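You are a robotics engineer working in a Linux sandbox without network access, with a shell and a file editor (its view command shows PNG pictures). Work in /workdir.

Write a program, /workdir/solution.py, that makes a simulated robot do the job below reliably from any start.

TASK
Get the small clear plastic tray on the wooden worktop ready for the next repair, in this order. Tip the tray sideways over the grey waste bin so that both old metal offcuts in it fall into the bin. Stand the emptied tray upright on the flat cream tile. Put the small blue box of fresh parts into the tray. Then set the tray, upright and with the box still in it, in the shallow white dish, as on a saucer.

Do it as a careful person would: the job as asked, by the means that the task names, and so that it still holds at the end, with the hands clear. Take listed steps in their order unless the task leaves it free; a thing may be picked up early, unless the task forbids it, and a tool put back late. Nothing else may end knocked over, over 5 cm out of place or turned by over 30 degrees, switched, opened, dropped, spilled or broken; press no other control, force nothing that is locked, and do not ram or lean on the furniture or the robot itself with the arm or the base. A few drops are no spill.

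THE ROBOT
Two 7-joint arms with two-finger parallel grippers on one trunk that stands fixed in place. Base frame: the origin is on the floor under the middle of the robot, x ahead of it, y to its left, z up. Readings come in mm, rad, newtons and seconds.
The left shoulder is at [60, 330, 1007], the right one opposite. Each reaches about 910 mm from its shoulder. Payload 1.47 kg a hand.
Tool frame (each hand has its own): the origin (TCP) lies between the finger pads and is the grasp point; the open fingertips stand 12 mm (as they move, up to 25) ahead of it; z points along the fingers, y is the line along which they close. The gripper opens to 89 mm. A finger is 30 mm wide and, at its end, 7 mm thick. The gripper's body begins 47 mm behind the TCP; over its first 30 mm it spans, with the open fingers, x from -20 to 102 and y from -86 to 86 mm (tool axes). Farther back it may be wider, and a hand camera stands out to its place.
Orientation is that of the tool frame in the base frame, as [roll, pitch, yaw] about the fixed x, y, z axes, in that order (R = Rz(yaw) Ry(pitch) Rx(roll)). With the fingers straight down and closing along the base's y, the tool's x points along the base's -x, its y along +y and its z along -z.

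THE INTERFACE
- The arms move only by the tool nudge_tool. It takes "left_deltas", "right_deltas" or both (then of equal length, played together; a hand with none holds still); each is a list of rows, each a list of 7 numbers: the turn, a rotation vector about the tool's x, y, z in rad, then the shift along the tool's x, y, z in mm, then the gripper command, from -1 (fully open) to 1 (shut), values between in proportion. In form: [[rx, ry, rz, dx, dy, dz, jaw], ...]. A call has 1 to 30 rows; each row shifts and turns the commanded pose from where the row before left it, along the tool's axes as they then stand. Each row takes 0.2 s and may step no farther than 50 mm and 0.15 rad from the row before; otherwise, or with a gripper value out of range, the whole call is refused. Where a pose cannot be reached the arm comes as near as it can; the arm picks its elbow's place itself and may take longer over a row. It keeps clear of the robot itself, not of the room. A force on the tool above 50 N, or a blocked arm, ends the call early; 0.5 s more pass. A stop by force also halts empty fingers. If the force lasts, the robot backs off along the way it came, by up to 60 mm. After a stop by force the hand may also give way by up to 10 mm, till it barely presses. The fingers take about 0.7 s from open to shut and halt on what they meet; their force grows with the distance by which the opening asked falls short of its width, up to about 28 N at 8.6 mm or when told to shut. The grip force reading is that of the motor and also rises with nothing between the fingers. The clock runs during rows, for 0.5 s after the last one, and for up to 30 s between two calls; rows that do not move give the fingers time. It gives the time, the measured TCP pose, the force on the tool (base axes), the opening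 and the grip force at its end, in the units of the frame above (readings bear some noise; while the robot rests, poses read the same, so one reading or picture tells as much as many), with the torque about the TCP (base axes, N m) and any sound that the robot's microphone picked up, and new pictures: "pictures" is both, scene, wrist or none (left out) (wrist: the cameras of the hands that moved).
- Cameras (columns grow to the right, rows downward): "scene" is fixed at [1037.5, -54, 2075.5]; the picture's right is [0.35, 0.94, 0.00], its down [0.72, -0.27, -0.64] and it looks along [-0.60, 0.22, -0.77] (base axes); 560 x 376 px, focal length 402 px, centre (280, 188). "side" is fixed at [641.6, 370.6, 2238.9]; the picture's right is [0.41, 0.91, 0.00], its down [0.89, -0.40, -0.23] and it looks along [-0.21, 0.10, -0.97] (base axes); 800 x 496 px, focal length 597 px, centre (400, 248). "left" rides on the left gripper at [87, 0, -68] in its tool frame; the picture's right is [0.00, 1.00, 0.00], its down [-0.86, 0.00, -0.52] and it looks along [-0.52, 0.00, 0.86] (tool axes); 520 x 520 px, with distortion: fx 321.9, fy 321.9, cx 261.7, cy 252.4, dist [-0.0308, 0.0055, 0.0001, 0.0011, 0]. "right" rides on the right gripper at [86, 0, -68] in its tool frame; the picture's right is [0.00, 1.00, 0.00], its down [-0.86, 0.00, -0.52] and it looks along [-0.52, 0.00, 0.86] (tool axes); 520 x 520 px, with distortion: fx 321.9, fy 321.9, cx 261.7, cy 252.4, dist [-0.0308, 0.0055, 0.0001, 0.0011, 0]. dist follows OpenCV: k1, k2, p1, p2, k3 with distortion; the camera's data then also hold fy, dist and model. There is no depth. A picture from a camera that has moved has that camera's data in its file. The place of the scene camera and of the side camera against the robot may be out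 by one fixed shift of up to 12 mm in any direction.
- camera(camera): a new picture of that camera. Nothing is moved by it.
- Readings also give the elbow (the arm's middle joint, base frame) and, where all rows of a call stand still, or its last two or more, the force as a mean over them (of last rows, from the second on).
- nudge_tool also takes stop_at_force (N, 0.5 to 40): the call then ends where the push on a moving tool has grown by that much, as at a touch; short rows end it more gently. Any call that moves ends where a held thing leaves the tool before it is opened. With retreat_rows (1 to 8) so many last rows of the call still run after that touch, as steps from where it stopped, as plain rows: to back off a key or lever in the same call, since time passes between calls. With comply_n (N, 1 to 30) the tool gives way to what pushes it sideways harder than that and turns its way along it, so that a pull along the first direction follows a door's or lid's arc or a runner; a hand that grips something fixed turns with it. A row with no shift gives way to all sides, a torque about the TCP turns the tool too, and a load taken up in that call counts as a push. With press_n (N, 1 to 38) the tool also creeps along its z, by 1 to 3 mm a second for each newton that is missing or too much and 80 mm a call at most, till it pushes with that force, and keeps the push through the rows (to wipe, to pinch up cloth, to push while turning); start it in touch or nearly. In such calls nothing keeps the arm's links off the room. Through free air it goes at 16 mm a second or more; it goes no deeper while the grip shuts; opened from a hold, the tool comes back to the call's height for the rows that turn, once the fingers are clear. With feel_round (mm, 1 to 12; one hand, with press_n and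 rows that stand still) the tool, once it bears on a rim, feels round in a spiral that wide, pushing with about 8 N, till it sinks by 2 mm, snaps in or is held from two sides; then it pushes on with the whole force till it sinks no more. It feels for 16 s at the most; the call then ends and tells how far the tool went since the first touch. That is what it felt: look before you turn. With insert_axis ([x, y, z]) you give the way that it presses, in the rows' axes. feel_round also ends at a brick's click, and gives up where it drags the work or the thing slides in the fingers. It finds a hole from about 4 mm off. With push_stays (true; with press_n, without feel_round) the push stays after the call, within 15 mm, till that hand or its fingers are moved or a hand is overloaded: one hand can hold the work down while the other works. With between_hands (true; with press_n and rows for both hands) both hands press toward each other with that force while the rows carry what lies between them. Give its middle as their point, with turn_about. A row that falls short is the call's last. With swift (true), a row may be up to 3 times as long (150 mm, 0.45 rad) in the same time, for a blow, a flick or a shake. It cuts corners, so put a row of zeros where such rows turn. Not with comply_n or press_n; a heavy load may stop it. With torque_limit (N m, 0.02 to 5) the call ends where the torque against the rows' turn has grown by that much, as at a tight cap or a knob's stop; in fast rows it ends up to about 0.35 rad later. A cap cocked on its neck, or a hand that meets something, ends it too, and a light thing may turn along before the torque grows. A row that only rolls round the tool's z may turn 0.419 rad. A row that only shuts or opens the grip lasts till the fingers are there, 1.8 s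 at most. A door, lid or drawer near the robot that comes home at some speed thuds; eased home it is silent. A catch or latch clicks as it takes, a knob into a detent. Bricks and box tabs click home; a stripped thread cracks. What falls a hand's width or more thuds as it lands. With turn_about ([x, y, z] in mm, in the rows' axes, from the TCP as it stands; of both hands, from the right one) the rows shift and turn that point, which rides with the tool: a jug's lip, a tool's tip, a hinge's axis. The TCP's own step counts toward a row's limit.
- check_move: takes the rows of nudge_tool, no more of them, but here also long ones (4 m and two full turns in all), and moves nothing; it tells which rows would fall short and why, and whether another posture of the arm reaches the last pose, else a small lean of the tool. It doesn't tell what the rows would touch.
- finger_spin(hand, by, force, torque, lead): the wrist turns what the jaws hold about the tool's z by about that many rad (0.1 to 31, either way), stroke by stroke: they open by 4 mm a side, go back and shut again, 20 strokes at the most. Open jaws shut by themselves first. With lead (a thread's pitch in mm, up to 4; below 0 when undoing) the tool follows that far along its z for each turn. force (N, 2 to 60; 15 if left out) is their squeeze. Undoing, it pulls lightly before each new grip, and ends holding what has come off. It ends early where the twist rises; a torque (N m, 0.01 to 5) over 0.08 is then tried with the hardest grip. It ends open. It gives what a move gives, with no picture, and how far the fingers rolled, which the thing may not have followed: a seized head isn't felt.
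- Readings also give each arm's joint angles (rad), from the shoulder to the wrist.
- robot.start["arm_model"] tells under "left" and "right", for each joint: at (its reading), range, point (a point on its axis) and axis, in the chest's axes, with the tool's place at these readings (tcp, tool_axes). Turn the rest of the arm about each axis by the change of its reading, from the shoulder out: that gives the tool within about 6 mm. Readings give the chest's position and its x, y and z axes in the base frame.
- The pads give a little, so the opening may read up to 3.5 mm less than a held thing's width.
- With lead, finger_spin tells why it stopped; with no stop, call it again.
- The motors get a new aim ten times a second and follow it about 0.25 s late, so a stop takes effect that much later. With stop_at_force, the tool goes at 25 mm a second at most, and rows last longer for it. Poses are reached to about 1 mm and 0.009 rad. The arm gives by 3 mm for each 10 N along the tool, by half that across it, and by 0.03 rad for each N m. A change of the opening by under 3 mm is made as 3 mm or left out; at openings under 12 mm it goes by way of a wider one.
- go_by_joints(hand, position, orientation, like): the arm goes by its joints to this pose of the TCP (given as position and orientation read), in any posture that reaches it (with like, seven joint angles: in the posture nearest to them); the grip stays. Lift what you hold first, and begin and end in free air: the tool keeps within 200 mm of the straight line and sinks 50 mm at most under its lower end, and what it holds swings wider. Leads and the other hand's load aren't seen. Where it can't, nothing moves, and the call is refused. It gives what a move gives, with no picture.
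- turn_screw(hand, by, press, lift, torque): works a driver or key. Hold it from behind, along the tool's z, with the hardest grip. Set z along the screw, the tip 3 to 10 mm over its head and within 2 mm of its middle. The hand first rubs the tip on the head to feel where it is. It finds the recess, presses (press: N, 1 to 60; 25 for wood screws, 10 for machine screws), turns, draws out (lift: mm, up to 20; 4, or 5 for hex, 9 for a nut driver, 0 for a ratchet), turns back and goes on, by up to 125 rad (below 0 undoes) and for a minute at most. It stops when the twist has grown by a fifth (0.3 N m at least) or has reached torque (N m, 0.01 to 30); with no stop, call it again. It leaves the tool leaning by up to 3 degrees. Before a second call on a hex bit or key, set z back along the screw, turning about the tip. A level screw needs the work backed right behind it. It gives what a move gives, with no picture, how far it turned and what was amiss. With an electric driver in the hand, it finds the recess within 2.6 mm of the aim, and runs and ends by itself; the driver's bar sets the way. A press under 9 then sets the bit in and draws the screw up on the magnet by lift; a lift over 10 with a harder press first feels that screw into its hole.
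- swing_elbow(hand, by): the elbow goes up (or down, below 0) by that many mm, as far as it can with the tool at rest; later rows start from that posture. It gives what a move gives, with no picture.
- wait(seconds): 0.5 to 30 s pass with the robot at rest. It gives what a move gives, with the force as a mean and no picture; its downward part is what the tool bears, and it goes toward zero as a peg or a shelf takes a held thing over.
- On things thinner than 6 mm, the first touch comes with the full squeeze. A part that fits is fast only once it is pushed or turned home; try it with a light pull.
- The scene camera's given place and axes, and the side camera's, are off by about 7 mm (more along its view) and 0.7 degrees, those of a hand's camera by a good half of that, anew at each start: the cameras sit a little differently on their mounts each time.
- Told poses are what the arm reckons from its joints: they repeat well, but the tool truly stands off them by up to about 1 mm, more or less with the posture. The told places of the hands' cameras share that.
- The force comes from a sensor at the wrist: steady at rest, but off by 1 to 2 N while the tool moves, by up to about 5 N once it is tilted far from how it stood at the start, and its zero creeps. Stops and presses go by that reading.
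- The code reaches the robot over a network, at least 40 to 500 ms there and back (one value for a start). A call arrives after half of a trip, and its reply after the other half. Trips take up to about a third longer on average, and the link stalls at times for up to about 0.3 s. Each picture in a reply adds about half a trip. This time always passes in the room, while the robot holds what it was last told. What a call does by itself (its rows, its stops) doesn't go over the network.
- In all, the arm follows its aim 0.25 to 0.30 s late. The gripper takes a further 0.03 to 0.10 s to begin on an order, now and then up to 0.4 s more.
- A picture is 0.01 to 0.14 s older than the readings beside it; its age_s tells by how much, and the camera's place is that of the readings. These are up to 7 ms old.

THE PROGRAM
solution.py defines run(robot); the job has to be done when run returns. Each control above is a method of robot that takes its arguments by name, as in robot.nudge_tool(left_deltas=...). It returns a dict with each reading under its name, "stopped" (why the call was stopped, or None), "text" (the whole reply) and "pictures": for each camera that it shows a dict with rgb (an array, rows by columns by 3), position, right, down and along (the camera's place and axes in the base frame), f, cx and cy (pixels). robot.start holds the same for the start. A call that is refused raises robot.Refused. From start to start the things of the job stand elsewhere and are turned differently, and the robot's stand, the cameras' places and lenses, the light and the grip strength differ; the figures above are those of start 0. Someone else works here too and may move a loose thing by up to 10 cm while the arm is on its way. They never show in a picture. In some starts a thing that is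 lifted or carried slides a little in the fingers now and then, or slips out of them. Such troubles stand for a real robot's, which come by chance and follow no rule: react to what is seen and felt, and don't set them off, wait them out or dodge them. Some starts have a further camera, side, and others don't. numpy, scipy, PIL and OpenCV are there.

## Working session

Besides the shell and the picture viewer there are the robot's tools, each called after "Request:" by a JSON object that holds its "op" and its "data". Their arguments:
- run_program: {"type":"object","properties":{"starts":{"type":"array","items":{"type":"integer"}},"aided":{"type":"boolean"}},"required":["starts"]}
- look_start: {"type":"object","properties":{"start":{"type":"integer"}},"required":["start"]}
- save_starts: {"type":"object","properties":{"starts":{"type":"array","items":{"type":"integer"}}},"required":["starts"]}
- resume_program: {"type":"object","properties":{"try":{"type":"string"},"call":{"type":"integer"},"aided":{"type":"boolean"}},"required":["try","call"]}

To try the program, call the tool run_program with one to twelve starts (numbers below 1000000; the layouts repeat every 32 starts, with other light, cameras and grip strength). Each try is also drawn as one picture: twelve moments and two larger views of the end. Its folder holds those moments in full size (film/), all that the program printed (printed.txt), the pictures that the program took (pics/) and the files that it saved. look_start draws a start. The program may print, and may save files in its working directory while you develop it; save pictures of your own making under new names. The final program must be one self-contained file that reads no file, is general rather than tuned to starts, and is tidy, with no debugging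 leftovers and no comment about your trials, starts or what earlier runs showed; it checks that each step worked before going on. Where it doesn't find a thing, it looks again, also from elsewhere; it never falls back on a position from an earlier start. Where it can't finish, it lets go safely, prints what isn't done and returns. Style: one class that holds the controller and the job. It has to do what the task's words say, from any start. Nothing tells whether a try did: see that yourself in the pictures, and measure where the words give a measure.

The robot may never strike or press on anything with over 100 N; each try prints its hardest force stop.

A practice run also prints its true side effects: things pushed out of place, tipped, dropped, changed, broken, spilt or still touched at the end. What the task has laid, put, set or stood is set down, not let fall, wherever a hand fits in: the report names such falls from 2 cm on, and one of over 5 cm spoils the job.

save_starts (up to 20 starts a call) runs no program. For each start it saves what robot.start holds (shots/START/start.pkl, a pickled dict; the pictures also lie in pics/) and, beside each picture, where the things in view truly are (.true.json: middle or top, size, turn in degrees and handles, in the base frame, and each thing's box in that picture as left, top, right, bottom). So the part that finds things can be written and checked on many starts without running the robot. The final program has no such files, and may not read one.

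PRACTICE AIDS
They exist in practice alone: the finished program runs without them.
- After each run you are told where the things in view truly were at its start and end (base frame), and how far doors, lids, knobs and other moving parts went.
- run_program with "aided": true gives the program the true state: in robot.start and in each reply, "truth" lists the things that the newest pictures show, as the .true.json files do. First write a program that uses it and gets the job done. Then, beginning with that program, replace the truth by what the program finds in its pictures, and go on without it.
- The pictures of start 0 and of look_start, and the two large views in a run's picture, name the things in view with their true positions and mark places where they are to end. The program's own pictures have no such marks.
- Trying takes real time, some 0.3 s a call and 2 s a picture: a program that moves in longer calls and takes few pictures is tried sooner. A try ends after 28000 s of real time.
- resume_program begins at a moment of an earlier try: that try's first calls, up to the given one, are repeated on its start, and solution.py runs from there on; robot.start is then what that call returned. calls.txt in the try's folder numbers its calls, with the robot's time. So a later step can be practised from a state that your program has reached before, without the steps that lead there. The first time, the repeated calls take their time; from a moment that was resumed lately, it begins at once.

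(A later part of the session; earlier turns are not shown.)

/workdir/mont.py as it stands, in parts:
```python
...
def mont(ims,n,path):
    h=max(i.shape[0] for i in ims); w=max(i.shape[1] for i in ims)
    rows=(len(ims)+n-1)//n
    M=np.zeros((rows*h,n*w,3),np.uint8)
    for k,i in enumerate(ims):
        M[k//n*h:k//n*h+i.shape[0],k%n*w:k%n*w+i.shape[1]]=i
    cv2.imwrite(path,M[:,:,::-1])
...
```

View /workdir/runs/042_start111/film.png

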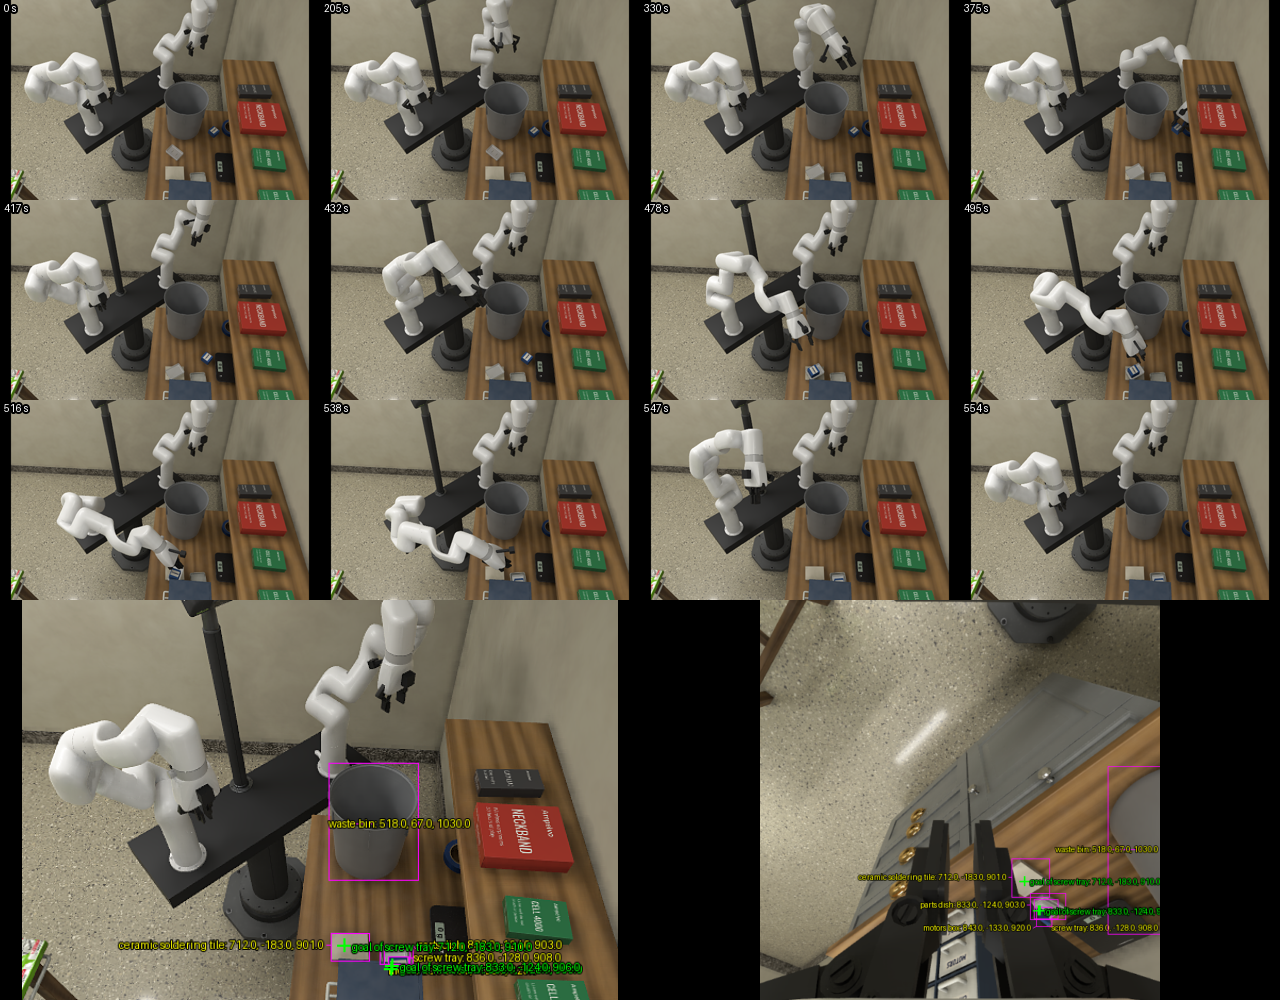

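```bash
cd /workdir; cat mont.py; python3 - <<'E'
import glob,cv2,numpy as np
from mont import mont
F=[f for f in sorted(glob.glob('runs/042_start111/pics/*.png')) if 'scene' not in f and 'side' not in f]
print([f.split('/')[-1][:-4] for f in F])
ims=[]
for f in F[2:14]:
    im=cv2.imread(f)[:,:,::-1].copy(); im=cv2.resize(im,(400,400),interpolation=cv2.INTER_AREA); cv2.putText(im,f.split('/')[-1],(3,15),0,.5,(255,0,255),1); ims.append(im)
mont(ims,4,'view/m.png')
E
```

```text
import pickle,os,numpy as np,cv2,sys
def mont(ims,n,path):
    h=max(i.shape[0] for i in ims); w=max(i.shape[1] for i in ims)
    rows=(len(ims)+n-1)//n
    M=np.zeros((rows*h,n*w,3),np.uint8)
    for k,i in enumerate(ims):
        M[k//n*h:k//n*h+i.shape[0],k%n*w:k%n*w+i.shape[1]]=i
    cv2.imwrite(path,M[:,:,::-1])
if __name__=='__main__':
  for cam in ['scene','side','left']:
    ims=[]
    for s in range(12):
        d=pickle.load(open(f'shots/{s}/start.pkl','rb'))
        i=d['pictures'][cam]['rgb'].copy()
        cv2.putText(i,str(s),(5,25),0,1,(255,0,0),2)
        ims.append(i)
    mont(ims,3 if cam!='left' else 4,f'view/m_{cam}.png')
['000_left', '000_right', '013_right', '022_right', '029_right', '050_left', '071_right', '080_right', '099_left', '120_right', '127_right', '148_left', '165_right', '168_right', '172_right', '176_right', '179_right', '182_right', '183_right', '188_right', '191_right', '194_right', '197_right', '206_right', '247_left', '250_left', '257_left', '260_left', '263_left', '266_left', '269_left', '277_left', '312_right', '315_right', '319_right', '322_right', '325_right', '328_right', '331_right', '339_right', '354_right', '357_right', '361_right', '364_right', '367_right', '370_right', '373_right', '382_right']
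```

View /workdir/view/m.png

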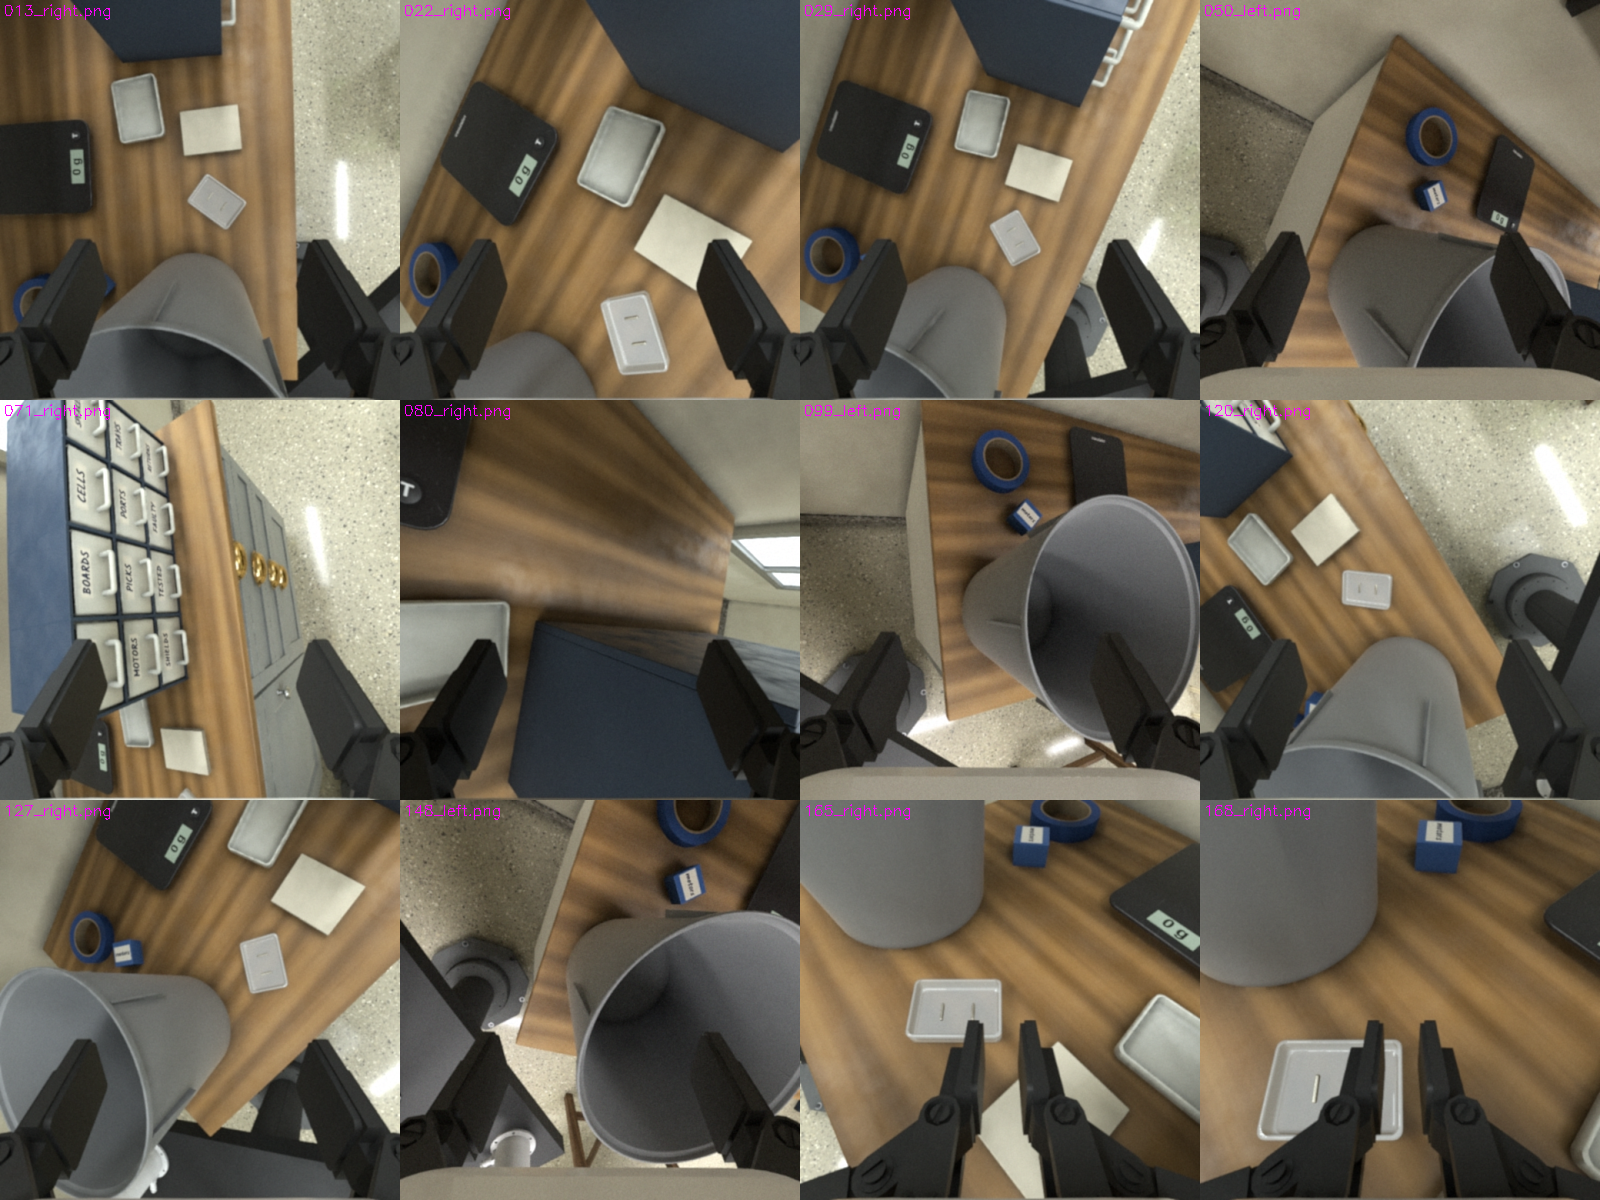

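```bash
cd /workdir; cat src/30_see.py; sed -n 1,175p src/32_find.py
```

```text
# ---------------------------------------------------------------------------------- pictures

def make_view(picture):
    """A picture as maps of tint (0 on wood, lower toward blue) and log brightness, with its camera."""
    rgb = cv2.GaussianBlur(np.asarray(picture["rgb"], np.float32), (0, 0), 0.8) + 6
    warmth, light = np.log(rgb[..., 0] / rgb[..., 2]), np.log(rgb.mean(2))
    wooden = (warmth > 0.5) & (warmth < 1.1) & (light > 3.5)
    for _ in range(3):
        wood = np.median(warmth[wooden]) if wooden.sum() > 500 else 0.65
        wooden = (np.abs(warmth - wood) < 0.15) & (light > 3.5)
    wood_light = np.median(light[wooden]) if wooden.sum() > 500 else np.median(light)
    return SimpleNamespace(camera=camera_pose(picture), focal=np.array([picture["f"], picture.get("fy", picture["f"])]),
                           centre=np.array([picture["cx"], picture["cy"]]) - 0.5,
                           dist=picture.get("dist", np.zeros(5)), blockers=[], bench=None, tray_only=False,
                           maps=np.dstack([warmth - wood, light - wood_light]).astype(np.float32))


def project(view, points):
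    """The pixels at which the view shows these points."""
    local = transform(inverse(view.camera), points)
    depth = np.maximum(local[..., 2], 1e-3)
    x, y = np.clip(local[..., 0] / depth, -2, 2), np.clip(local[..., 1] / depth, -2, 2)
    k1, k2, p1, p2, k3 = view.dist
    square = x * x + y * y
    gain = 1 + square * (k1 + square * (k2 + square * k3))
    bent = np.stack([x * gain + 2 * p1 * x * y + p2 * (square + 2 * x * x),
                     y * gain + 2 * p2 * x * y + p1 * (square + 2 * y * y)], -1)
    return (bent * view.focal + view.centre).astype(np.float32)


def sample(view, points):
    """Tint and brightness where the picture shows these points (rows by columns by 3); NaN outside it."""
    return cv2.remap(view.maps, project(view, points), None, cv2.INTER_LINEAR,
                     borderMode=cv2.BORDER_CONSTANT, borderValue=(np.nan, np.nan))


def ramp(values, zero, one):
    return np.clip((values - zero) / (one - zero), 0, 1)


def plan_view(view, frame, xs, ys, height, blockers=()):
    """The picture laid onto a level plane of the frame; NaN where it shows something else."""
    points = transform(frame, grid(xs, ys, [height])).reshape(len(xs), len(ys), 3)
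    maps = sample(view, points)
    maps[hidden(blockers, view.camera[:3, 3], points)] = np.nan
    return maps[..., 0], maps[..., 1]


def correlate(evidence, pattern):
    return cv2.filter2D(np.nan_to_num(evidence).astype(np.float32), -1, pattern.astype(np.float32),
                        borderType=cv2.BORDER_CONSTANT)


def across(points, along, outward, eye):
    """Directions that cross an edge as the eye sees it, on its outward side."""
    normals = np.cross(along, points - eye)
    return normals * (np.sign((normals * outward).sum(-1)) / length(normals))[..., None]


def outline(body, eye, spacing):
    """Points on the outline of a block as the eye sees it, and outward directions across it."""
    eye = transform(body.back, [eye])[0]
    points, normals = [np.zeros((0, 3))], [np.zeros((0, 3))]
    for axis, first, second in itertools.product(range(3), (-1, 1), (-1, 1)):
        a, b, reach = (axis + 1) % 3, (axis + 2) % 3, body.half[axis]
        if (first * eye[a] > body.half[a]) != (second * eye[b] > body.half[b]):
            middle = np.zeros(3)
            middle[[a, b]] = first * body.half[a], second * body.half[b]
            span = 2 * reach * length((middle - eye)[[a, b]]) / length(middle - eye)
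            edge = middle + np.outer(np.linspace(-reach, reach, int(span / spacing) + 2)[1:-1], np.eye(3)[axis])
            points.append(edge)
            normals.append(across(edge, np.eye(3)[axis], edge, eye))
    return transform(body.frame, np.concatenate(points)), np.concatenate(normals) @ body.frame[:3, :3].T


def edges(view, points, normals, rate, blockers=(), band=0.0):
    """Edge points that a view shows, with the rule that rates the step from inside to outside.

    The step is taken over a band of the given width that lies outside the points.
    """
    eye, band = view.camera[:3, 3], np.broadcast_to(band, len(points))[:, None]
    shown = np.ones(len(points), bool)
    for probes in (points - 2 * normals, points + (band + 2) * normals) if len(points) else ():
        shown &= ~hidden([*blockers, *view.blockers], eye, probes) & ~np.isnan(sample(view, probes[None])[0, :, 0])
    return SimpleNamespace(view=view, points=points[shown], normals=normals[shown], band=band[shown], rate=rate,
                           pixel=length(points[shown] - eye)[:, None] / view.focal[0])


def rule(tint, light):
    """Rates a step by how much warmer and brighter it goes, from -1 to 1."""
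    return lambda step: np.tanh(tint * step[..., 0] + light * step[..., 1])


TO_WARMER, TO_COOLER, TO_BRIGHTER = rule(2.9, 0), rule(-2.9, 0), rule(0, 1.25)
# The way out from a pale thing on wood, from the tray on something pale, and from within a wall to its lit top.
OFF_PALE, OFF_RIM, ONTO_RIM = rule(2.5, -1), rule(7, -3), rule(0, 5)


def any_step(step):
    return np.tanh(np.hypot(step[..., 0], step[..., 1]) / 0.3)


def edge_rates(groups, motions=np.eye(4)[None], width=0.0):
    """How well each edge point lies on a step in its picture, after each of the motions."""
    rates = [np.zeros((len(motions), 0))]
    for group in groups:
        if len(group.points):
            reach = np.maximum(1.3 * group.pixel, width)
            inner, outer = (sample(group.view, transform(motions, group.points + offset * group.normals))
                            for offset in (-reach, group.band + reach))
            rates.append(np.nan_to_num(group.rate(outer - inner)))
    return np.hstack(rates)


def fit_edges(model, guess, spans, finest=0.1):
    """The pose near the guess whose model edges fit best; where they tell nothing, it keeps to the guess.

    model(pose) gives the edges; spans tells how far to search along and about the pose's own axes.
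    """
    spans = np.array(spans, float)
    steps = grid(*[np.linspace(-1, 1, 7 if np.count_nonzero(spans) < 4 else 5) if span else [0] for span in spans])
    found, shares, scale = guess, np.zeros(6), 1.0
    while scale * spans.max() > 1.5 * finest:
        tried = shares + scale * steps
        trials = guess @ pose((tried * spans)[:, :3], (tried * spans)[:, 3:])
        rates = edge_rates(model(found), trials @ inverse(found), max(0.25 * scale * spans.max(), 0.7))
        best = (rates.sum(1) - 3 * length(tried) ** 2).argmax()
        found, shares, scale = trials[best], tried[best], scale / 2
    return found


def furniture(bench, names=FURNITURE):
    return [solid(bench, *FURNITURE[name]) for name in names]


def search_bench(views, random):
    """The bench's pose, roughly: where its wood and its blue cabinet explain the colours best."""
    eyes, rays, tints = [], [], []
    for view in views:
        rows, columns = view.maps.shape[:2]
        pixels = grid(np.linspace(8, columns - 8, 26), np.linspace(8, rows - 8, 20))
        local = np.column_stack([(pixels - view.centre) / view.focal, np.ones(len(pixels))])
        rays.append(local @ view.camera[:3, :3].T)
        eyes.append(np.tile(view.camera[:3, 3], (len(pixels), 1)))
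        tints.append(sample(view, (eyes[-1] + 500 * rays[-1])[None])[0, :, 0])
    eyes, rays, tints = (np.concatenate(parts) for parts in (eyes, rays, tints))
    wood, blue = np.nan_to_num(ramp(np.abs(tints), 0.3, 0.15)), np.nan_to_num(ramp(tints, -0.75, -0.9))

    def benches(trials):
        return upright(trials * (1, 1, 0) + WORKTOP_Z * UP, trials[:, 2]) @ pose(-WORK_MIDDLE)

    def scores(trials):
        back = inverse(benches(trials))
        start = transform(back, eyes).astype(np.float32)
        along = (rays @ np.swapaxes(back[:, :3, :3], 1, 2)).astype(np.float32)
        top, shelf, cabinet = (entry(*FURNITURE[name], start, along) for name in ("worktop", "shelf", "cabinet"))
        planks = np.minimum(top, shelf)
        return (planks < cabinet) @ (2.5 * wood - 0.5 - blue) + (cabinet < planks) @ (4 * blue - 0.3 - 0.5 * wood)

    trials = random.uniform((100, -900, -np.pi), (1000, 900, np.pi), (5000, 3))
    for spread in (80, 50, 30, 20, 12, 8):
        rated = np.concatenate([scores(part) for part in np.array_split(trials, len(trials) // 100)])
        best = trials[np.argsort(-rated)[:int(spread / 2)]]
        trials = np.concatenate([best, random.choice(best, 600) + random.normal(0, spread, (600, 3)) * (1, 1, 0.002)])
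    return benches(best[:1])[0]


def fit_bench(views, guess, reach):
    """The bench's pose near the guess, by the outlines of its worktop, shelf and cabinet."""
    def model(bench):
        groups = []
        for view, name in itertools.product(views, ("worktop", "shelf", "cabinet")):
            body, = furniture(bench, [name])
            others = furniture(bench, {"worktop", *OVER_WORKTOP} - {name})
            points, normals = outline(body, view.camera[:3, 3], 8 if name == "cabinet" else 20)
            nearby = transform(inverse(bench), points)[:, 0] < 900
            rate = TO_WARMER if name == "cabinet" else TO_COOLER
            groups.append(edges(view, points[nearby], normals[nearby], rate, others))
        return groups

    middle, spans = pose(WORK_MIDDLE), (reach, reach, 0, 0, 0, reach / 500)
    return fit_edges(lambda frame: model(frame @ inverse(middle)), guess @ middle, spans, 0.4) @ inverse(middle)


def search_bin(views, bench):
    """The bin's pose, roughly: where a dull grey cone stands on the worktop."""
    cell, score = 5, 0
    xs, ys, span = np.arange(-200, 800, cell), np.arange(-200, 700, cell), np.arange(-160, 161, cell)
    radius = np.hypot(*np.meshgrid(span, span))
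    for view, share in itertools.product(views, (0, 0.5, 1)):
        tint, light = plan_view(view, bench, xs, ys, share * BIN_HEIGHT, view.blockers)
        grey = ramp(tint, -0.35, -0.5) * ramp(tint, -0.95, -0.8) * ramp(light, 0.6, 0.3)
        beyond = radius - BIN_FOOT - share * (BIN_RIM - BIN_FOOT)
        score = score + correlate(grey - 0.5 * ramp(tint, -0.35, -0.2), (beyond < 0) - 0.6 * (np.abs(beyond - 20) < 20))
    score[(xs < 50) | (xs > 500)] = score[:, (ys < 50) | (ys > 520)] = -np.inf
    i, j = np.unravel_index(score.argmax(), score.shape)
    return bench @ pose((xs[i], ys[j], 0))


def bin_edges(view, frame):
    """The edges of the bin: its rim, its foot and its two sides."""
    angles = np.linspace(0, 2 * np.pi, 90, endpoint=False)
    ring = np.column_stack([np.cos(angles), np.sin(angles), 0 * angles])
    foot, top = frame[:3, 3] + BIN_FOOT * ring, frame[:3, 3] + BIN_RIM * ring + BIN_HEIGHT * UP
    facing = ((view.camera[:3, 3] - foot) * (ring - UP * (BIN_RIM - BIN_FOOT) / BIN_HEIGHT)).sum(1) > 0
    sides = [edges(view, np.linspace(foot[i], top[i], 25), np.tile(ring[i], (25, 1)), any_step)
             for i in np.flatnonzero(facing != np.roll(facing, 1))]
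    return [edges(view, top, ring, any_step), edges(view, foot[facing], ring[facing], TO_WARMER), *sides]


def fit_bin(views, guess, reach):
    spans = (reach, reach, 0, 0, 0, 0)
    return fit_edges(lambda frame: sum((bin_edges(view, frame) for view in views), []), guess, spans, 0.4)


def find_moved_bin(view, former):
    """The bin's pose, seen from afar, if it clearly stands up to a hand's width from the former one; else None."""
    def merit(frame):
        return (edge_rates(bin_edges(view, frame), width=2.0) - 0.4).sum()

    motions = pose(grid(*[np.arange(-108, 109, 6)] * 2, [0]))
    best = edge_rates(bin_edges(view, former), motions, 5.0).sum(1).argmax()
    found, unmoved = fit_bin([view], motions[best] @ former, 15), fit_bin([view], former, 6)
    return found if merit(found) > max(merit(unmoved) + 15, 10) else None


def find_bin_below(view, former):
    """The bin's pose by its rim, seen from close above, even if it has been moved a hand's width."""
    tries = [fit_bin([view], shifted(former, offset), 25) for offset in grid(*[np.linspace(-90, 90, 5)] * 2, [0])]
    return max(tries, key=lambda frame: (edge_rates(bin_edges(view, frame)[:1], width=2.0) - 0.45).sum())


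# ---------------------------------------------------------------------------- finding things

# How far apart the points lie at which an edge is tested.
SPACING = 3.0
# Tints under this one are blue.
BLUE = -0.85
WORK_CELLS = np.arange(0, 900, CELL), np.arange(0, 600, CELL)
# How well its outline suits a picture at the least, where a thing stands on its host.
ON_HOST = {"tray": 0.2, "box": 0.45}
# A held thing whose edges suit the picture less than this, out of 100, has swung round in the fingers.
LEAST_MERIT = 22
# A thing that leans by more than this rests on the edge of another.
ASLANT = 0.1
# The box as its outline shows, and the label on its lid.
BOX, LABEL = (47.0, 45.2, 33.5), (29.3, 40.9)
# Stretches of a finger's outline in its camera, from the middle of its pad's end: both ends and the way outward.
FINGER_EDGES = np.array([
    ((-15.2, 0, -4), (-14.8, 0, -34), (-1, 0, 0)),
    ((-11, 0, -0.3), (11, 0, -0.3), (0, 0, 1)),
    ((14.6, 1.5, -0.6), (14.6, 5, -0.6), (0, 0, 1)),
    ((14.6, 7.5, -3), (14.6, 7.5, -14), (0, 1, 0)),
    ((14.6, 8.5, -19), (14.6, 8.5, -36), (0, 1, 0)),
])


def camera_shift(view, tool, gap):
    """How far the hand's camera sits from its told place, in tool axes, judged by the open fingers."""
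    lines = np.concatenate([FINGER_EDGES, FINGER_EDGES * (1, -1, 1)])
    first, last, outward = np.moveaxis(np.repeat(lines, 8, 0), 1, 0)
    points = first + np.resize(np.linspace(0, 1, 8), len(first))[:, None] * (last - first)
    points += np.outer(np.repeat((1, -1), len(first) // 2), (0, gap / 2, 0)) + fingertip(gap) * UP
    normals = across(points, last - first, outward, (inverse(tool) @ view.camera)[:3, 3]) @ tool[:3, :3].T
    spans = (14, 14, 14, 0, 0, 0)
    found = fit_edges(lambda frame: [edges(view, transform(frame, points), normals, TO_BRIGHTER)], tool, spans, 0.05)
    return -(inverse(tool) @ found)[:3, 3]


def rim(size, frame, eye, inset=0.0):
    """Points round a thing's top, so far in from its outside, and outward directions across that line."""
    x, y, z = size
    points, outward = [], []
    for out in ((1, 0, 0), (-1, 0, 0), (0, 1, 0), (0, -1, 0)):
        reach, run = (x / 2, y / 2) if out[0] else (y / 2, x / 2)
        along = np.arange(CORNER - run, run - CORNER, SPACING)
        points.append(np.multiply(out, reach - inset) + np.outer(along, np.cross(UP, out)) + z * UP)
        outward.append(np.tile(out, (len(along), 1)))
    points, outward = transform(frame, np.concatenate(points)), np.concatenate(outward) @ frame[:3, :3].T
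    return points, across(points, np.cross(frame[:3, 2], outward), outward, eye)


def box_edges(view, frame):
    """The outline of the box, which is not quite square, and that of its label, which tells how it is turned."""
    eye, (x, y, z) = view.camera[:3, 3], BOX
    ends = grid((-9, 9), (-17.5, 17.5), [z])
    lengthwise, crosswise = sample(view, transform(frame, [ends, ends[:, [1, 0, 2]]]))[..., 0]
    frame = frame @ upright((0, 0, 0), np.pi / 2 * (np.nansum(crosswise - lengthwise) > 0))
    body = solid(frame, (-x / 2, -y / 2, 0), (x / 2, y / 2, z))
    return [edges(view, *outline(body, eye, SPACING), TO_WARMER), edges(view, *rim((*LABEL, z), frame, eye), TO_COOLER)]


def thing_edges(view, name, frame):
    """The edges of a thing: those that tell whether it is there, and for a hollow one the inside of its rim.

    Pale things show their outline against the worktop's wood, and elsewhere only their lit rims.
    """
    if name == "box":
        return box_edges(view, frame)
    eye, size = view.camera[:3, 3], SIZE[name]
    points, normals = rim(size, frame, eye, 0.7 * view.tray_only)
    face = np.maximum(-size[2] * normals[:, 2], 0)
    if view.tray_only:
        return [edges(view, points, normals, OFF_RIM, band=face)]
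    inner = [edges(view, *rim(size, frame, eye, WALL), ONTO_RIM)] if name in HOLLOW else []
    if view.bench is None or abs(frame[2, 3] - WORKTOP_Z) > 1:
        return [edges(view, points, normals, OFF_RIM), *inner]
    rays = points + (face[:, None] + 3) * normals - eye
    behind = eye + rays * ((WORKTOP_Z - eye[2]) / np.minimum(rays[:, 2:], -1))
    on_wood = (transform(inverse(view.bench), behind)[:, :2].min(1) > 5) & ~hidden(view.blockers, eye, behind)
    return [edges(view, points[on_wood], normals[on_wood], OFF_PALE, band=face[on_wood]), *inner]


def sighting(view, name, frame):
    """How much of a thing at this pose shows, and how well its outline, worst side and inner edges suit the picture."""
    (outer, *others), (x, y, _) = thing_edges(view, name, frame), SIZE[name]
    rates, inner = edge_rates([outer], width=1.0)[0], edge_rates(others, width=1.0)[0]
    if len(rates):
        blue = (sample(view, (outer.points - 2 * outer.normals)[None])[0, :, 0] < BLUE).mean()
        rates = rates * (ramp(blue, 0.1, 0.3) if name == "box" else ramp(blue, 0.5, 0.25))
    local = transform(inverse(frame), outer.points)[:, :2] / (x, y)
    sides = np.argmax(np.hstack([local, -local]), 1)
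    means = [rates[sides == side].mean() for side in range(4) if (sides == side).sum() >= 5]
    return SimpleNamespace(name=name, frame=frame, sides=len(means), share=len(rates) * SPACING / (2 * (x + y)),
                           mean=rates.mean() if means else 0.0, worst=min(means, default=0.0),
                           inner=inner.sum() / max(len(inner), 1))


def fit_thing(view, name, guess, reach):
    frame = fit_edges(lambda frame: thing_edges(view, name, frame), guess, (reach, reach, 0, 0, 0, reach / 50))
    return sighting(view, name, frame)


def altered(record, **fields):
    return SimpleNamespace(**{**vars(record), **fields})


def blocked(view, solids):
    return altered(view, blockers=view.blockers + solids)


def blanked(view, mask):
    return altered(view, maps=np.where(mask[..., None], np.nan, view.maps).astype(np.float32))


def without_spheres(view, centres, radii):
    mask = np.zeros(view.maps.shape[:2], np.uint8)
    sizes = np.ravel(radii) * view.focal[0] / length(centres - view.camera[:3, 3])
    for pixel, size in zip(project(view, centres).round().astype(int).tolist(), sizes):
        cv2.circle(mask, pixel, round(size), 1, -1)
    return blanked(view, mask)


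def filled(mask):
    """The mask with each of its patches filled out to a convex one."""
    mask = mask.astype(np.uint8)
    for contour in cv2.findContours(mask, cv2.RETR_EXTERNAL, cv2.CHAIN_APPROX_SIMPLE)[0]:
        cv2.fillConvexPoly(mask, cv2.convexHull(contour), 1)
    return mask


def tints_shown(view, points):
    tints = sample(view, points[None])[0, :, 0]
    return tints[np.isfinite(tints) & ~hidden(view.blockers, view.camera[:3, 3], points)]


def view_for_tray(view, host, frame):
    """The view without the box and the host's edges, lest they be taken for the tray's.

    Where the tile shows warmer than what stands on it, all so warm gets one colour. Else the edges are blanked out.
    """
    view, eye = blanked(view, cv2.dilate(filled(view.maps[..., 0] < BLUE), np.ones((3, 3)))), view.camera[:3, 3]
    if host == "tile":
        top = transform(frame, grid(np.arange(-42, 43, 2), np.arange(-30, 31, 2), [20]))
        middle, margin = (tints_shown(view, points) for points in (top, rim(SIZE[host], frame, eye, 3.5)[0]))
        if min(len(middle), len(margin)) > 15 and np.percentile(margin, 70) > np.percentile(middle, 30) + 0.065:
            maps = np.clip(view.maps - np.percentile(middle, 30), 0, 0.1) * (2.2, 0)
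            return altered(view, maps=maps.astype(np.float32), tray_only=True)
    lines = [outline(thing_solid(host, frame), eye, 1)[0]]
    lines += [rim(SIZE[host], frame, eye, inset)[0] for inset in (0, WALL) if host in HOLLOW]
    return without_spheres(view, np.concatenate(lines), 2)


def search_thing(view, name):
    """The likeliest poses of a thing on the worktop, roughly: where a patch of its colour and size lies on wood."""
    x, y, z = SIZE[name]
    (xs, ys), span = WORK_CELLS, np.arange(-84, 85, CELL)
    tint, light = np.stack([plan_view(view, view.bench, xs, ys, height, view.blockers) for height in (0.1 * z, z)], 1)
    blue = ramp(tint, -0.95, -1.3)
    pale = ramp(tint, -0.25, -0.45) * ramp(light, -0.6, -0.2) * (1 - blue)
    own, other = np.mean((blue, pale) if name == "box" else (pale, blue), 1)
    yaws, scores = np.arange(0, np.pi, np.pi / 18), []
    for yaw in yaws:
        local = grid(span, span, [0]) @ upright((0, 0, 0), yaw)[:3, :3]
        beyond = (np.abs(local[:, :2]) - (x / 2, y / 2)).max(1).reshape(len(span), -1)
        core, ring = ramp(beyond, 2, -2) * (beyond > -20), ramp(np.abs(beyond - 9), 7, 4)
        scores.append(correlate(2 * own + 1.4 * other - 1, core / core.sum())
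                      - correlate(own + other / 2, ring / ring.sum()))
    best, poses = np.max(scores, 0), []
    for _ in range(4):
        i, j = np.unravel_index(best.argmax(), best.shape)
        if best[i, j] > 0.15:
            poses.append(view.bench @ upright((xs[i], ys[j], 0), yaws[np.argmax(np.array(scores)[:, i, j])]))
        best[length(grid(xs - xs[i], ys - ys[j])).reshape(best.shape) < 0.6 * x] = 0
    return poses
```

```bash
cd /workdir; cat t_common.py; cat runs/042_start111/pics/050_left.json; echo; cat t_search.py | head -50
```

```text
import pickle,json,time,sys
from lib import *
NAMES={'screw tray':'tray','waste bin':'bin','ceramic soldering tile':'tile','motors box':'box','parts dish':'dish'}
def truth_poses(things):
    out={}
    for t in things:
        if t['name'] in NAMES and 'centre' in t:
            n=NAMES[t['name']]; out[n]=upright((*t['centre'][:2],t['foot_top_z'][0]),np.radians(t['yaw']+(90 if n in('tray','box') else 0)))
    return out
def true_bench(s):
    b=pickle.load(open('/workdir/bench_est.pkl','rb'))[s%32,'side']; a=0 if s%32 in (0,4) else -np.pi/4
    c=transform(upright((0,0,0),-a)@b,[[581,117,0]])[0][:2]-[581,117]; base=np.array([230,230] if a==0 else [182,233])
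    c=base+50*np.round((c-base)/50)
    return upright((0,0,895),a)@pose((*c,0))
def load(s):
    d=pickle.load(open(f'/workdir/shots/{s}/start.pkl','rb'))
    return d,truth_poses(json.load(open(f'/workdir/shots/{s}/pics/000_scene.true.json'))['things']),true_bench(s)
{"position": [404.0, 313.4, 1297.0], "right": [0.7882, -0.3262, 0.522], "down": [-0.4092, -0.9111, 0.0486], "along": [0.4598, -0.2518, -0.8515], "f": 321.9, "cx": 261.7, "cy": 252.4, "fy": 321.9, "dist": [-0.0308, 0.0055, 0.0001, 0.0011, 0], "model": "radial", "age_s": 0.04}
from t_data import *
from multiprocessing import Pool
def one(r):
    rows=[]
    for k,p in enumerate(pics(r)):
        if not(p.phase in('look_around','after') or k%4==0): continue
        T,allT=scene_of(p); carried=() if not p.held else (p.held.name,'box') if p.held.load is not None else (p.held.name,)
        v=full_view(p,None,{n:f for n,f in allT.items() if n in carried or n=='bin'}); eye=v.camera[:3,3]
        for n in SIZE:
            if n in carried: continue
            t=time.time(); f=find_on_worktop(v,n); t=time.time()-t
            here=n in T and abs(T[n][2,3]-895)<1
            s=fit_thing(v,n,T[n],6) if here else None
            if f is not None:
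                right=here and length(f[:3,3]-T[n][:3,3])<10 and abs(wrap(yaw_of(f)-yaw_of(T[n]),np.pi/(2 if n=='box' else 1)))<.1
                rows.append(dict(r=r,i=p.i,n=n,kind='right' if right else 'wrong',here=here,frame=f,t=t,d=length(f[:3,3]-eye)))
            elif here and s.sides==4: rows.append(dict(r=r,i=p.i,n=n,kind='miss',here=any(lies_in(allT,m,n) for m in SIZE if m!=n),frame=s.frame,t=t,d=length(s.frame[:3,3]-eye),mean=s.mean,worst=s.worst))
    return rows
if __name__=='__main__':
    import collections
    rows=sum(Pool(2).map(one,runs('013','012_start4','012_start8','009_start3','014_start14')),[]); pickle.dump(rows,open('rows3.pkl','wb'))
    print('time',np.mean([w['t'] for w in rows]),sorted(collections.Counter((w['n'],w['kind'],bool(w['here'])) for w in rows).items()))
    for w in rows:
        if w['kind']=='wrong' and (w['here'] or w['n']!='box') or w['kind']=='miss' and not w['here']: print({k:round(float(x),2) if isinstance(x,float) or isinstance(x,np.floating) else x for k,x in w.items() if k not in('frame','t')})
```

```bash
cd /workdir; sed -n 175,345p src/32_find.py; cat t_data.py
```

```text
    return poses


def find_on_worktop(view, name, sides=4):
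    """The pose of a thing that shows so many sides and suits the picture better than another would, or None."""
    def merit(seen):
        return (seen.mean + seen.worst) / 2 * (seen.sides >= sides) - 0.1 * (4 - seen.sides)

    guesses = search_thing(view, name)
    if name == "box":
        guesses = [guess @ upright((0, 0, 0), yaw) for guess in guesses for yaw in (0, -0.5, 0.5)]
    sightings = [fit_thing(view, name, guess, 11 if name == "box" else 7) for guess in guesses]
    rivals = [other for other in SIZE if "box" not in (name, other) and other != name]
    for seen in sorted(sightings, key=merit, reverse=True):
        if merit(seen) > (0.75 if name == "box" else 0.58) and all(
                fit_thing(view, other, seen.frame, 7).mean < seen.mean for other in rivals):
            return seen.frame
    return None


def find_on_host(view, name, host, seat_frame):
    """The pose of a thing that stands on its host, or within its walls, or None."""
    corners = grid((-0.5, 0.5), (-0.5, 0.5), [0]) * np.subtract(SIZE[name], WALL)
    room_for_it = np.divide(SIZE[host][:2], 2) - WALL if host in HOLLOW else np.inf
    shifts, guesses = grid(np.arange(-50, 51, 2.5), np.arange(-37.5, 38, 2.5), [0]), []
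    for yaw in np.arange(0, np.pi / (1 + (name == "box")), np.pi / 36):
        turn = upright((0, 0, 0), yaw)
        fitting = shifts[(np.abs(shifts[:, None] + transform(turn, corners))[..., :2] < room_for_it).all((1, 2))]
        if len(fitting):
            motions = seat_frame @ pose(fitting) @ inverse(seat_frame)
            scores = edge_rates(thing_edges(view, name, seat_frame @ turn), motions, 1.2).sum(1)
            guesses.append((scores.max(), motions[scores.argmax()] @ seat_frame @ turn))
    seen = max((fit_thing(view, name, frame, 3) for _, frame in sorted(guesses, key=lambda guess: -guess[0])[:3]),
               key=lambda seen: seen.mean + seen.inner)
    shown = seen.sides >= 3 and seen.share > 0.33
    return seen.frame if shown and seen.worst > 0.2 and seen.mean + min(seen.inner, 0.1) > 0.62 else None


def laden_edges(view, name, frame, load):
    """The edges of a thing, and those of the box if it has that for a load."""
    if load is None:
        return thing_edges(view, name, frame), []
    box = frame @ load
    return thing_edges(blocked(view, [thing_solid("box", box)]), name, frame), thing_edges(view, "box", box)


def resting(name, places, supports):
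    """The poses in which a thing comes to rest when it is let down at these places, (x, y, yaw) each."""
    x, y, _ = SIZE[name]
    level = upright(places * (1, 1, 0), places[:, 2])
    feet = rim((x - 2, y - 2, 0), np.eye(4), UP)[0]
    ground = np.full((len(places), len(feet)), WORKTOP_Z, np.float32)
    for support, frame in supports.items():
        *size, height = SIZE[support]
        beyond = (np.abs(transform(inverse(frame) @ level, feet)[..., :2]) - np.divide(size, 2)).max(-1)
        top = frame[2, 3] + np.where((beyond < -WALL) & (support in HOLLOW), FLOOR, height)
        np.maximum(ground, top * (beyond < 0), out=ground)
    slopes = grid(*[np.linspace(-0.35, 0.35, 15)] * 2, [0])
    lifts = np.array([(ground - rise).max(1) for rise in (slopes @ feet.T).astype(np.float32)])
    best = (lifts + length(slopes)[:, None]).argmin(0)
    return level @ pose(np.outer(lifts.min(0), UP), np.cross(slopes[best], UP))


def fit_resting(view, name, guess, load, supports, random):
    """The resting pose near the guess that suits the picture best, be it on the edge of one of the supports."""
    best, frame = np.array([(*guess[:2, 3], yaw_of(guess))]), None
    for spread, number in ((22, 8000), (5, 1500), (2.5, 600), (1, 300)):
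        places = random.choice(best, number) + random.normal(0, spread, (number, 3)) * (1, 1, 0.012)
        frames = resting(name, np.vstack([best[:1], places]), supports)
        groups = sum(laden_edges(view, name, frames[0], load), [])
        order = np.argsort(-edge_rates(groups, frames[1:] @ inverse(frames[0]), min(spread / 2, 3)).sum(1))
        best, frame = places[order[:30]], frames[1 + order[0]]
    return frame


def shows_aslant(view, frame):
    """Whether the box near this pose suits the picture better tilted than level."""
    def merit(tilt):
        guess = level.frame @ middle @ pose(5 * any(tilt) * UP, tilt) @ inverse(middle)
        return edge_rates(box_edges(view, fit_thing(view, "box", guess, 6).frame), width=1.0).mean()

    level, middle = fit_thing(view, "box", upright(frame[:3, 3], yaw_of(frame)), 12), pose(25 * UP)
    tilts = ((0.25, 0, 0), (-0.25, 0, 0), (0, 0.25, 0), (0, -0.25, 0))
    return level.sides >= 3 and max(map(merit, tilts)) > max(merit((0, 0, 0)) + 0.05, 0.55)


def find_aslant(view, name, known, random):
    """The pose of a thing that has come down near where it was known to be, on the edge of another, or None."""
    load = inverse(known[name]) @ known["box"] if "box" in riders(known, name) else None
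    supports = {other: known[other] for other in SIZE if other in known and other not in (name, "box")}
    with_box = name == "box" or load is not None
    if with_box and lean_of(known["box"]) < ASLANT and not shows_aslant(view, known["box"]):
        return None
    view = blocked(altered(view, bench=None), [thing_solid(*support) for support in supports.items()])
    frame = fit_resting(view, name, known[name], load, supports, random)
    frame = fit_edges(lambda frame: sum(laden_edges(view, name, frame, load), []), frame, (3, 3, 0, 0, 0, 0.06))
    seen = sighting(view, name, frame)
    shown = with_box or seen.sides == 4 and seen.worst > 0.2 and seen.mean > 0.5
    return frame if shown and lean_of(frame) > ASLANT else None


def fit_held(view, held, guess, margin=3.0):
    """The held thing's pose near the guess, and that of its load in it: between the pads it may slide and turn.

    A slide counts only where it suits the picture better, by this margin, than a shift of the load alone.
    """
    def model(frame):
        return laden_edges(view, held.name, frame, held.load)

    def fit(frame, reach, sway, finest):
        spans = (reach, sway * (1 if held.width > 2 * WALL else 0.4), reach, 0, reach / 35, 0)
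        found = fit_edges(lambda pads: sum(model(pads @ inverse(pivot)), []), frame @ pivot, spans, finest)
        return found @ inverse(pivot)

    def merit(frame, load=held.load):
        rates = [edge_rates(own, (frame @ inverse(guess))[None])]
        if load is not None:
            rates.append(edge_rates(borne, (frame @ load @ inverse(guess @ held.load))[None]))
        slide, rates = difference(guess @ pivot, frame @ pivot)[0], np.hstack(rates)
        return 100 * rates.sum() / max(rates.size, 1) - 0.7 * length(slide) - 1.5 * max(slide[2], 0)

    view = altered(view, bench=None)
    own, borne = model(guess)
    contact = transform(held.grip, [(fingertip(held.gap) - 5) * UP])[0]
    pivot = upright(contact, np.arctan2(held.grip[0, 1], -held.grip[1, 1]))
    slides = pose([(0, 0, 0), (0, 0, -5), (0, 0, -10), (-7, 0, -3), (7, 0, -3), (-7, 0, 4), (7, 0, 4)])
    slid = max((fit(guess @ pivot @ slide @ inverse(pivot), 3.5, 1.5, 0.5) for slide in slides), key=merit)
    slid, still = fit(slid, 1.5, 0.7, 0.1), fit(guess, 0, 1.5, 0.1)
    load = None if held.load is None else inverse(still) @ fit_thing(view, "box", still @ held.load, 6).frame
    frame, load = (slid, held.load) if merit(slid) > merit(still, load) + margin else (still, load)
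    return SimpleNamespace(frame=frame, load=load, merit=merit(frame, load))


def fit_twisted(view, guess):
    """The pose of the box, which shutting fingers may have turned and pushed a good way."""
    tries = [fit_thing(view, "box", guess @ upright((0, 0, 0), yaw), 14) for yaw in np.linspace(-0.6, 0.6, 7)]
    return max((fit_thing(view, "box", seen.frame, 3) for seen in tries), key=lambda seen: seen.mean + seen.inner).frame


def grip_depth(held):
    """How far below the held thing's top the pads reach."""
    return SIZE[held.name][2] - transform(held.grip, grid((-15, 15), [0], [fingertip(held.gap)]))[:, 2].min()


def shows_offcut(view, frame):
    """Whether the tray's floor shows a short and narrow patch that is warmer than its surroundings."""
    x, y, _ = SIZE["tray"]
    xs, ys = np.arange(-x / 2 - 8, x / 2 + 8, 0.5), np.arange(-y / 2 - 8, y / 2 + 8, 0.5)
    tint, _ = plan_view(view, frame, xs, ys, FLOOR + 1.5, view.blockers)
    shown = np.outer(np.abs(xs) < x / 2 - WALL, np.abs(ys) < y / 2 - WALL) & np.isfinite(tint)
    tint = cv2.GaussianBlur(np.nan_to_num(tint, nan=np.median(tint[shown]) if shown.any() else 0), (0, 0), 1.5)
    shapes = ((15, 15), (55, 1), (1, 55))
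    backdrop = np.max([cv2.morphologyEx(tint, cv2.MORPH_OPEN, np.ones(shape)) for shape in shapes], 0)
    marked = shown & (tint > backdrop + 0.04)
    return bool((cv2.connectedComponentsWithStats(marked.astype(np.uint8))[2][1:, cv2.CC_STAT_AREA] > 60).any())


def clutter_votes(view):
    """For each cell of the worktop, 1 where the picture shows something dark or blue, and -1 where it shows wood."""
    tint, light = plan_view(view, view.bench, *WORK_CELLS, 0, view.blockers)
    shown = cv2.erode(np.isfinite(tint).astype(np.uint8), np.ones((5, 5))) > 0
    return shown * (1.0 * ((tint < -0.35) & ((light < -0.6) | (tint < -0.95))) - (tint > -0.25))


def clutter_solids(bench, taken):
    """The worktop's taken cells as one low solid, with specks left out and notches filled."""
    taken = filled(cv2.morphologyEx(taken.astype(np.uint8), cv2.MORPH_OPEN, np.ones((4, 4))))
    body = solid(bench, (0, 0, 0), (0, 0, CLUTTER_HEIGHT), "map")
    outside, inside = (cv2.distanceTransform(mask, cv2.DIST_L2, 5) for mask in (1 - taken, taken))
    body.field = CELL * (outside - inside)
    return [body] if taken.any() else []
from t_common import *
import glob,os
np.set_printoptions(suppress=True,linewidth=200,precision=2)
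def true_things(raw):
    out={}
    for t in raw:
        if t['name'] in NAMES and 'centre' in t and 'tilt' in t and (t['name']!='motors box' or sorted(t['size'])==[34,46,48]):
            n=NAMES[t['name']]; h=270 if n=='bin' else SIZE[n][2]
            out[n]=SimpleNamespace(frame=upright((*t['centre'][:2],t['centre'][2]-h/2),0 if n=='bin' else np.radians(t['yaw']+(90 if n in('tray','box') else 0))),tilt=t['tilt'],centre=np.array(t['centre']))
    return out
def pics(run,static=False):
    log=pickle.load(open(f'/workdir/runs/{run}/log.pkl','rb')); rd=log[0][2]; out=[]
    for i,e in enumerate(log):
        if 'left_position' in e[2]: rd=e[2]
        if e[0]=='camera' and (static or e[1]['camera'] in HANDS):
            h=e[1]['camera']; n=e[3]; raw=e[2].get('truth',[])
            out.append(SimpleNamespace(run=run,i=i,hand=h,pic=e[2]['pictures'][h],reading=rd,tool=tool_pose(rd,h) if h in HANDS else None,gap=rd.get(h+'_finger_gap'),true=true_things(raw),raw=raw,phase=n['phase'],things=n['things'],held=n['held'] and SimpleNamespace(**n['held']),bench=n['bench'],emptied=n['emptied'],start=log[0][2]))
    return out
def runs(*pre): return sorted(os.path.basename(r) for p in pre for r in glob.glob(f'/workdir/runs/{p}*') if os.path.exists(r+'/log.pkl'))
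def crop(p,centre,r=110,k=2):
    v=make_view(p.pic); c=project(v,[centre])[0]
    M=np.array([[k,0,k*(r-c[0])],[0,k,k*(r-c[1])]],float)
    return cv2.warpAffine(p.pic['rgb'],M,(2*r*k,2*r*k),flags=cv2.INTER_CUBIC),M
_cal={}
def cal(p):
    if (p.run,p.hand) not in _cal: _cal[p.run,p.hand]=camera_shift(make_view(p.start['pictures'][p.hand]),tool_pose(p.start,p.hand),p.start[p.hand+'_finger_gap'])
    return _cal[p.run,p.hand]
def view_of(p):
    v=make_view(p.pic); v.camera=shifted(v.camera,p.tool[:3,:3]@cal(p)); v.blockers=hand_solids(p.tool,p.gap); return v
def draw_box(im,M,v,F,size,col=(255,0,0)):
    x,y,z=size; P=grid((-x/2,x/2),(-y/2,y/2),(0,z)); q=project(v,transform(F,P))@M[:,:2].T+M[:,2]
    for i in range(8):
        for j in (1,2,4):
            if not i&j:
                a,b=q[i],q[i|j]
                for t0,t1 in ((0,.25),(.75,1)): cv2.line(im,tuple((16*(a+(b-a)*t0)).round().astype(int).tolist()),tuple((16*(a+(b-a)*t1)).round().astype(int).tolist()),col,1,cv2.LINE_AA,4)
def zoom(p,v,centre,mm=75,px=480):
    c=project(v,[centre])[0]; r=mm*v.focal[0]/(inverse(v.camera)@np.append(centre,1))[2]; k=px/2/r
    M=np.array([[k,0,k*(r-c[0])],[0,k,k*(r-c[1])]],float)
    return cv2.warpAffine(p.pic['rgb'],M,(px,px),flags=cv2.INTER_CUBIC),M
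def draw_edges(im,M,groups):
    for g in groups:
        if not len(g.points): continue
        q=project(g.view,g.points)@M[:,:2].T+M[:,2]
        for a,r in zip(q,edge_rates([g])[0]): cv2.circle(im,tuple(a.round().astype(int).tolist()),2,(0,255,0) if r>.5 else (255,255,0) if r>.2 else (255,0,0),-1)
def scene_of(p):
    T={n:t.frame for n,t in p.true.items()}; allT={**p.things,**T}
    if p.held:
        allT[p.held.name]=p.tool@inverse(p.held.grip)
        if p.held.load is not None: allT['box']=allT['tray']@p.held.load
    return T,allT
def full_view(p,n,allT):
    v=view_of(p); v.bench=p.bench
    return blocked(v,[thing_solid(m,f) for m,f in allT.items() if m!=n]+furniture(p.bench,['cabinet','shelf','handles']))
```

Request:
{"op": "save_starts", "data": {"starts": [111]}}

```text
shots/111: start.pkl, pics/000_scene.true.json, pics/000_right.true.json, pics/000_left.true.json, pics/000_side.true.json
```

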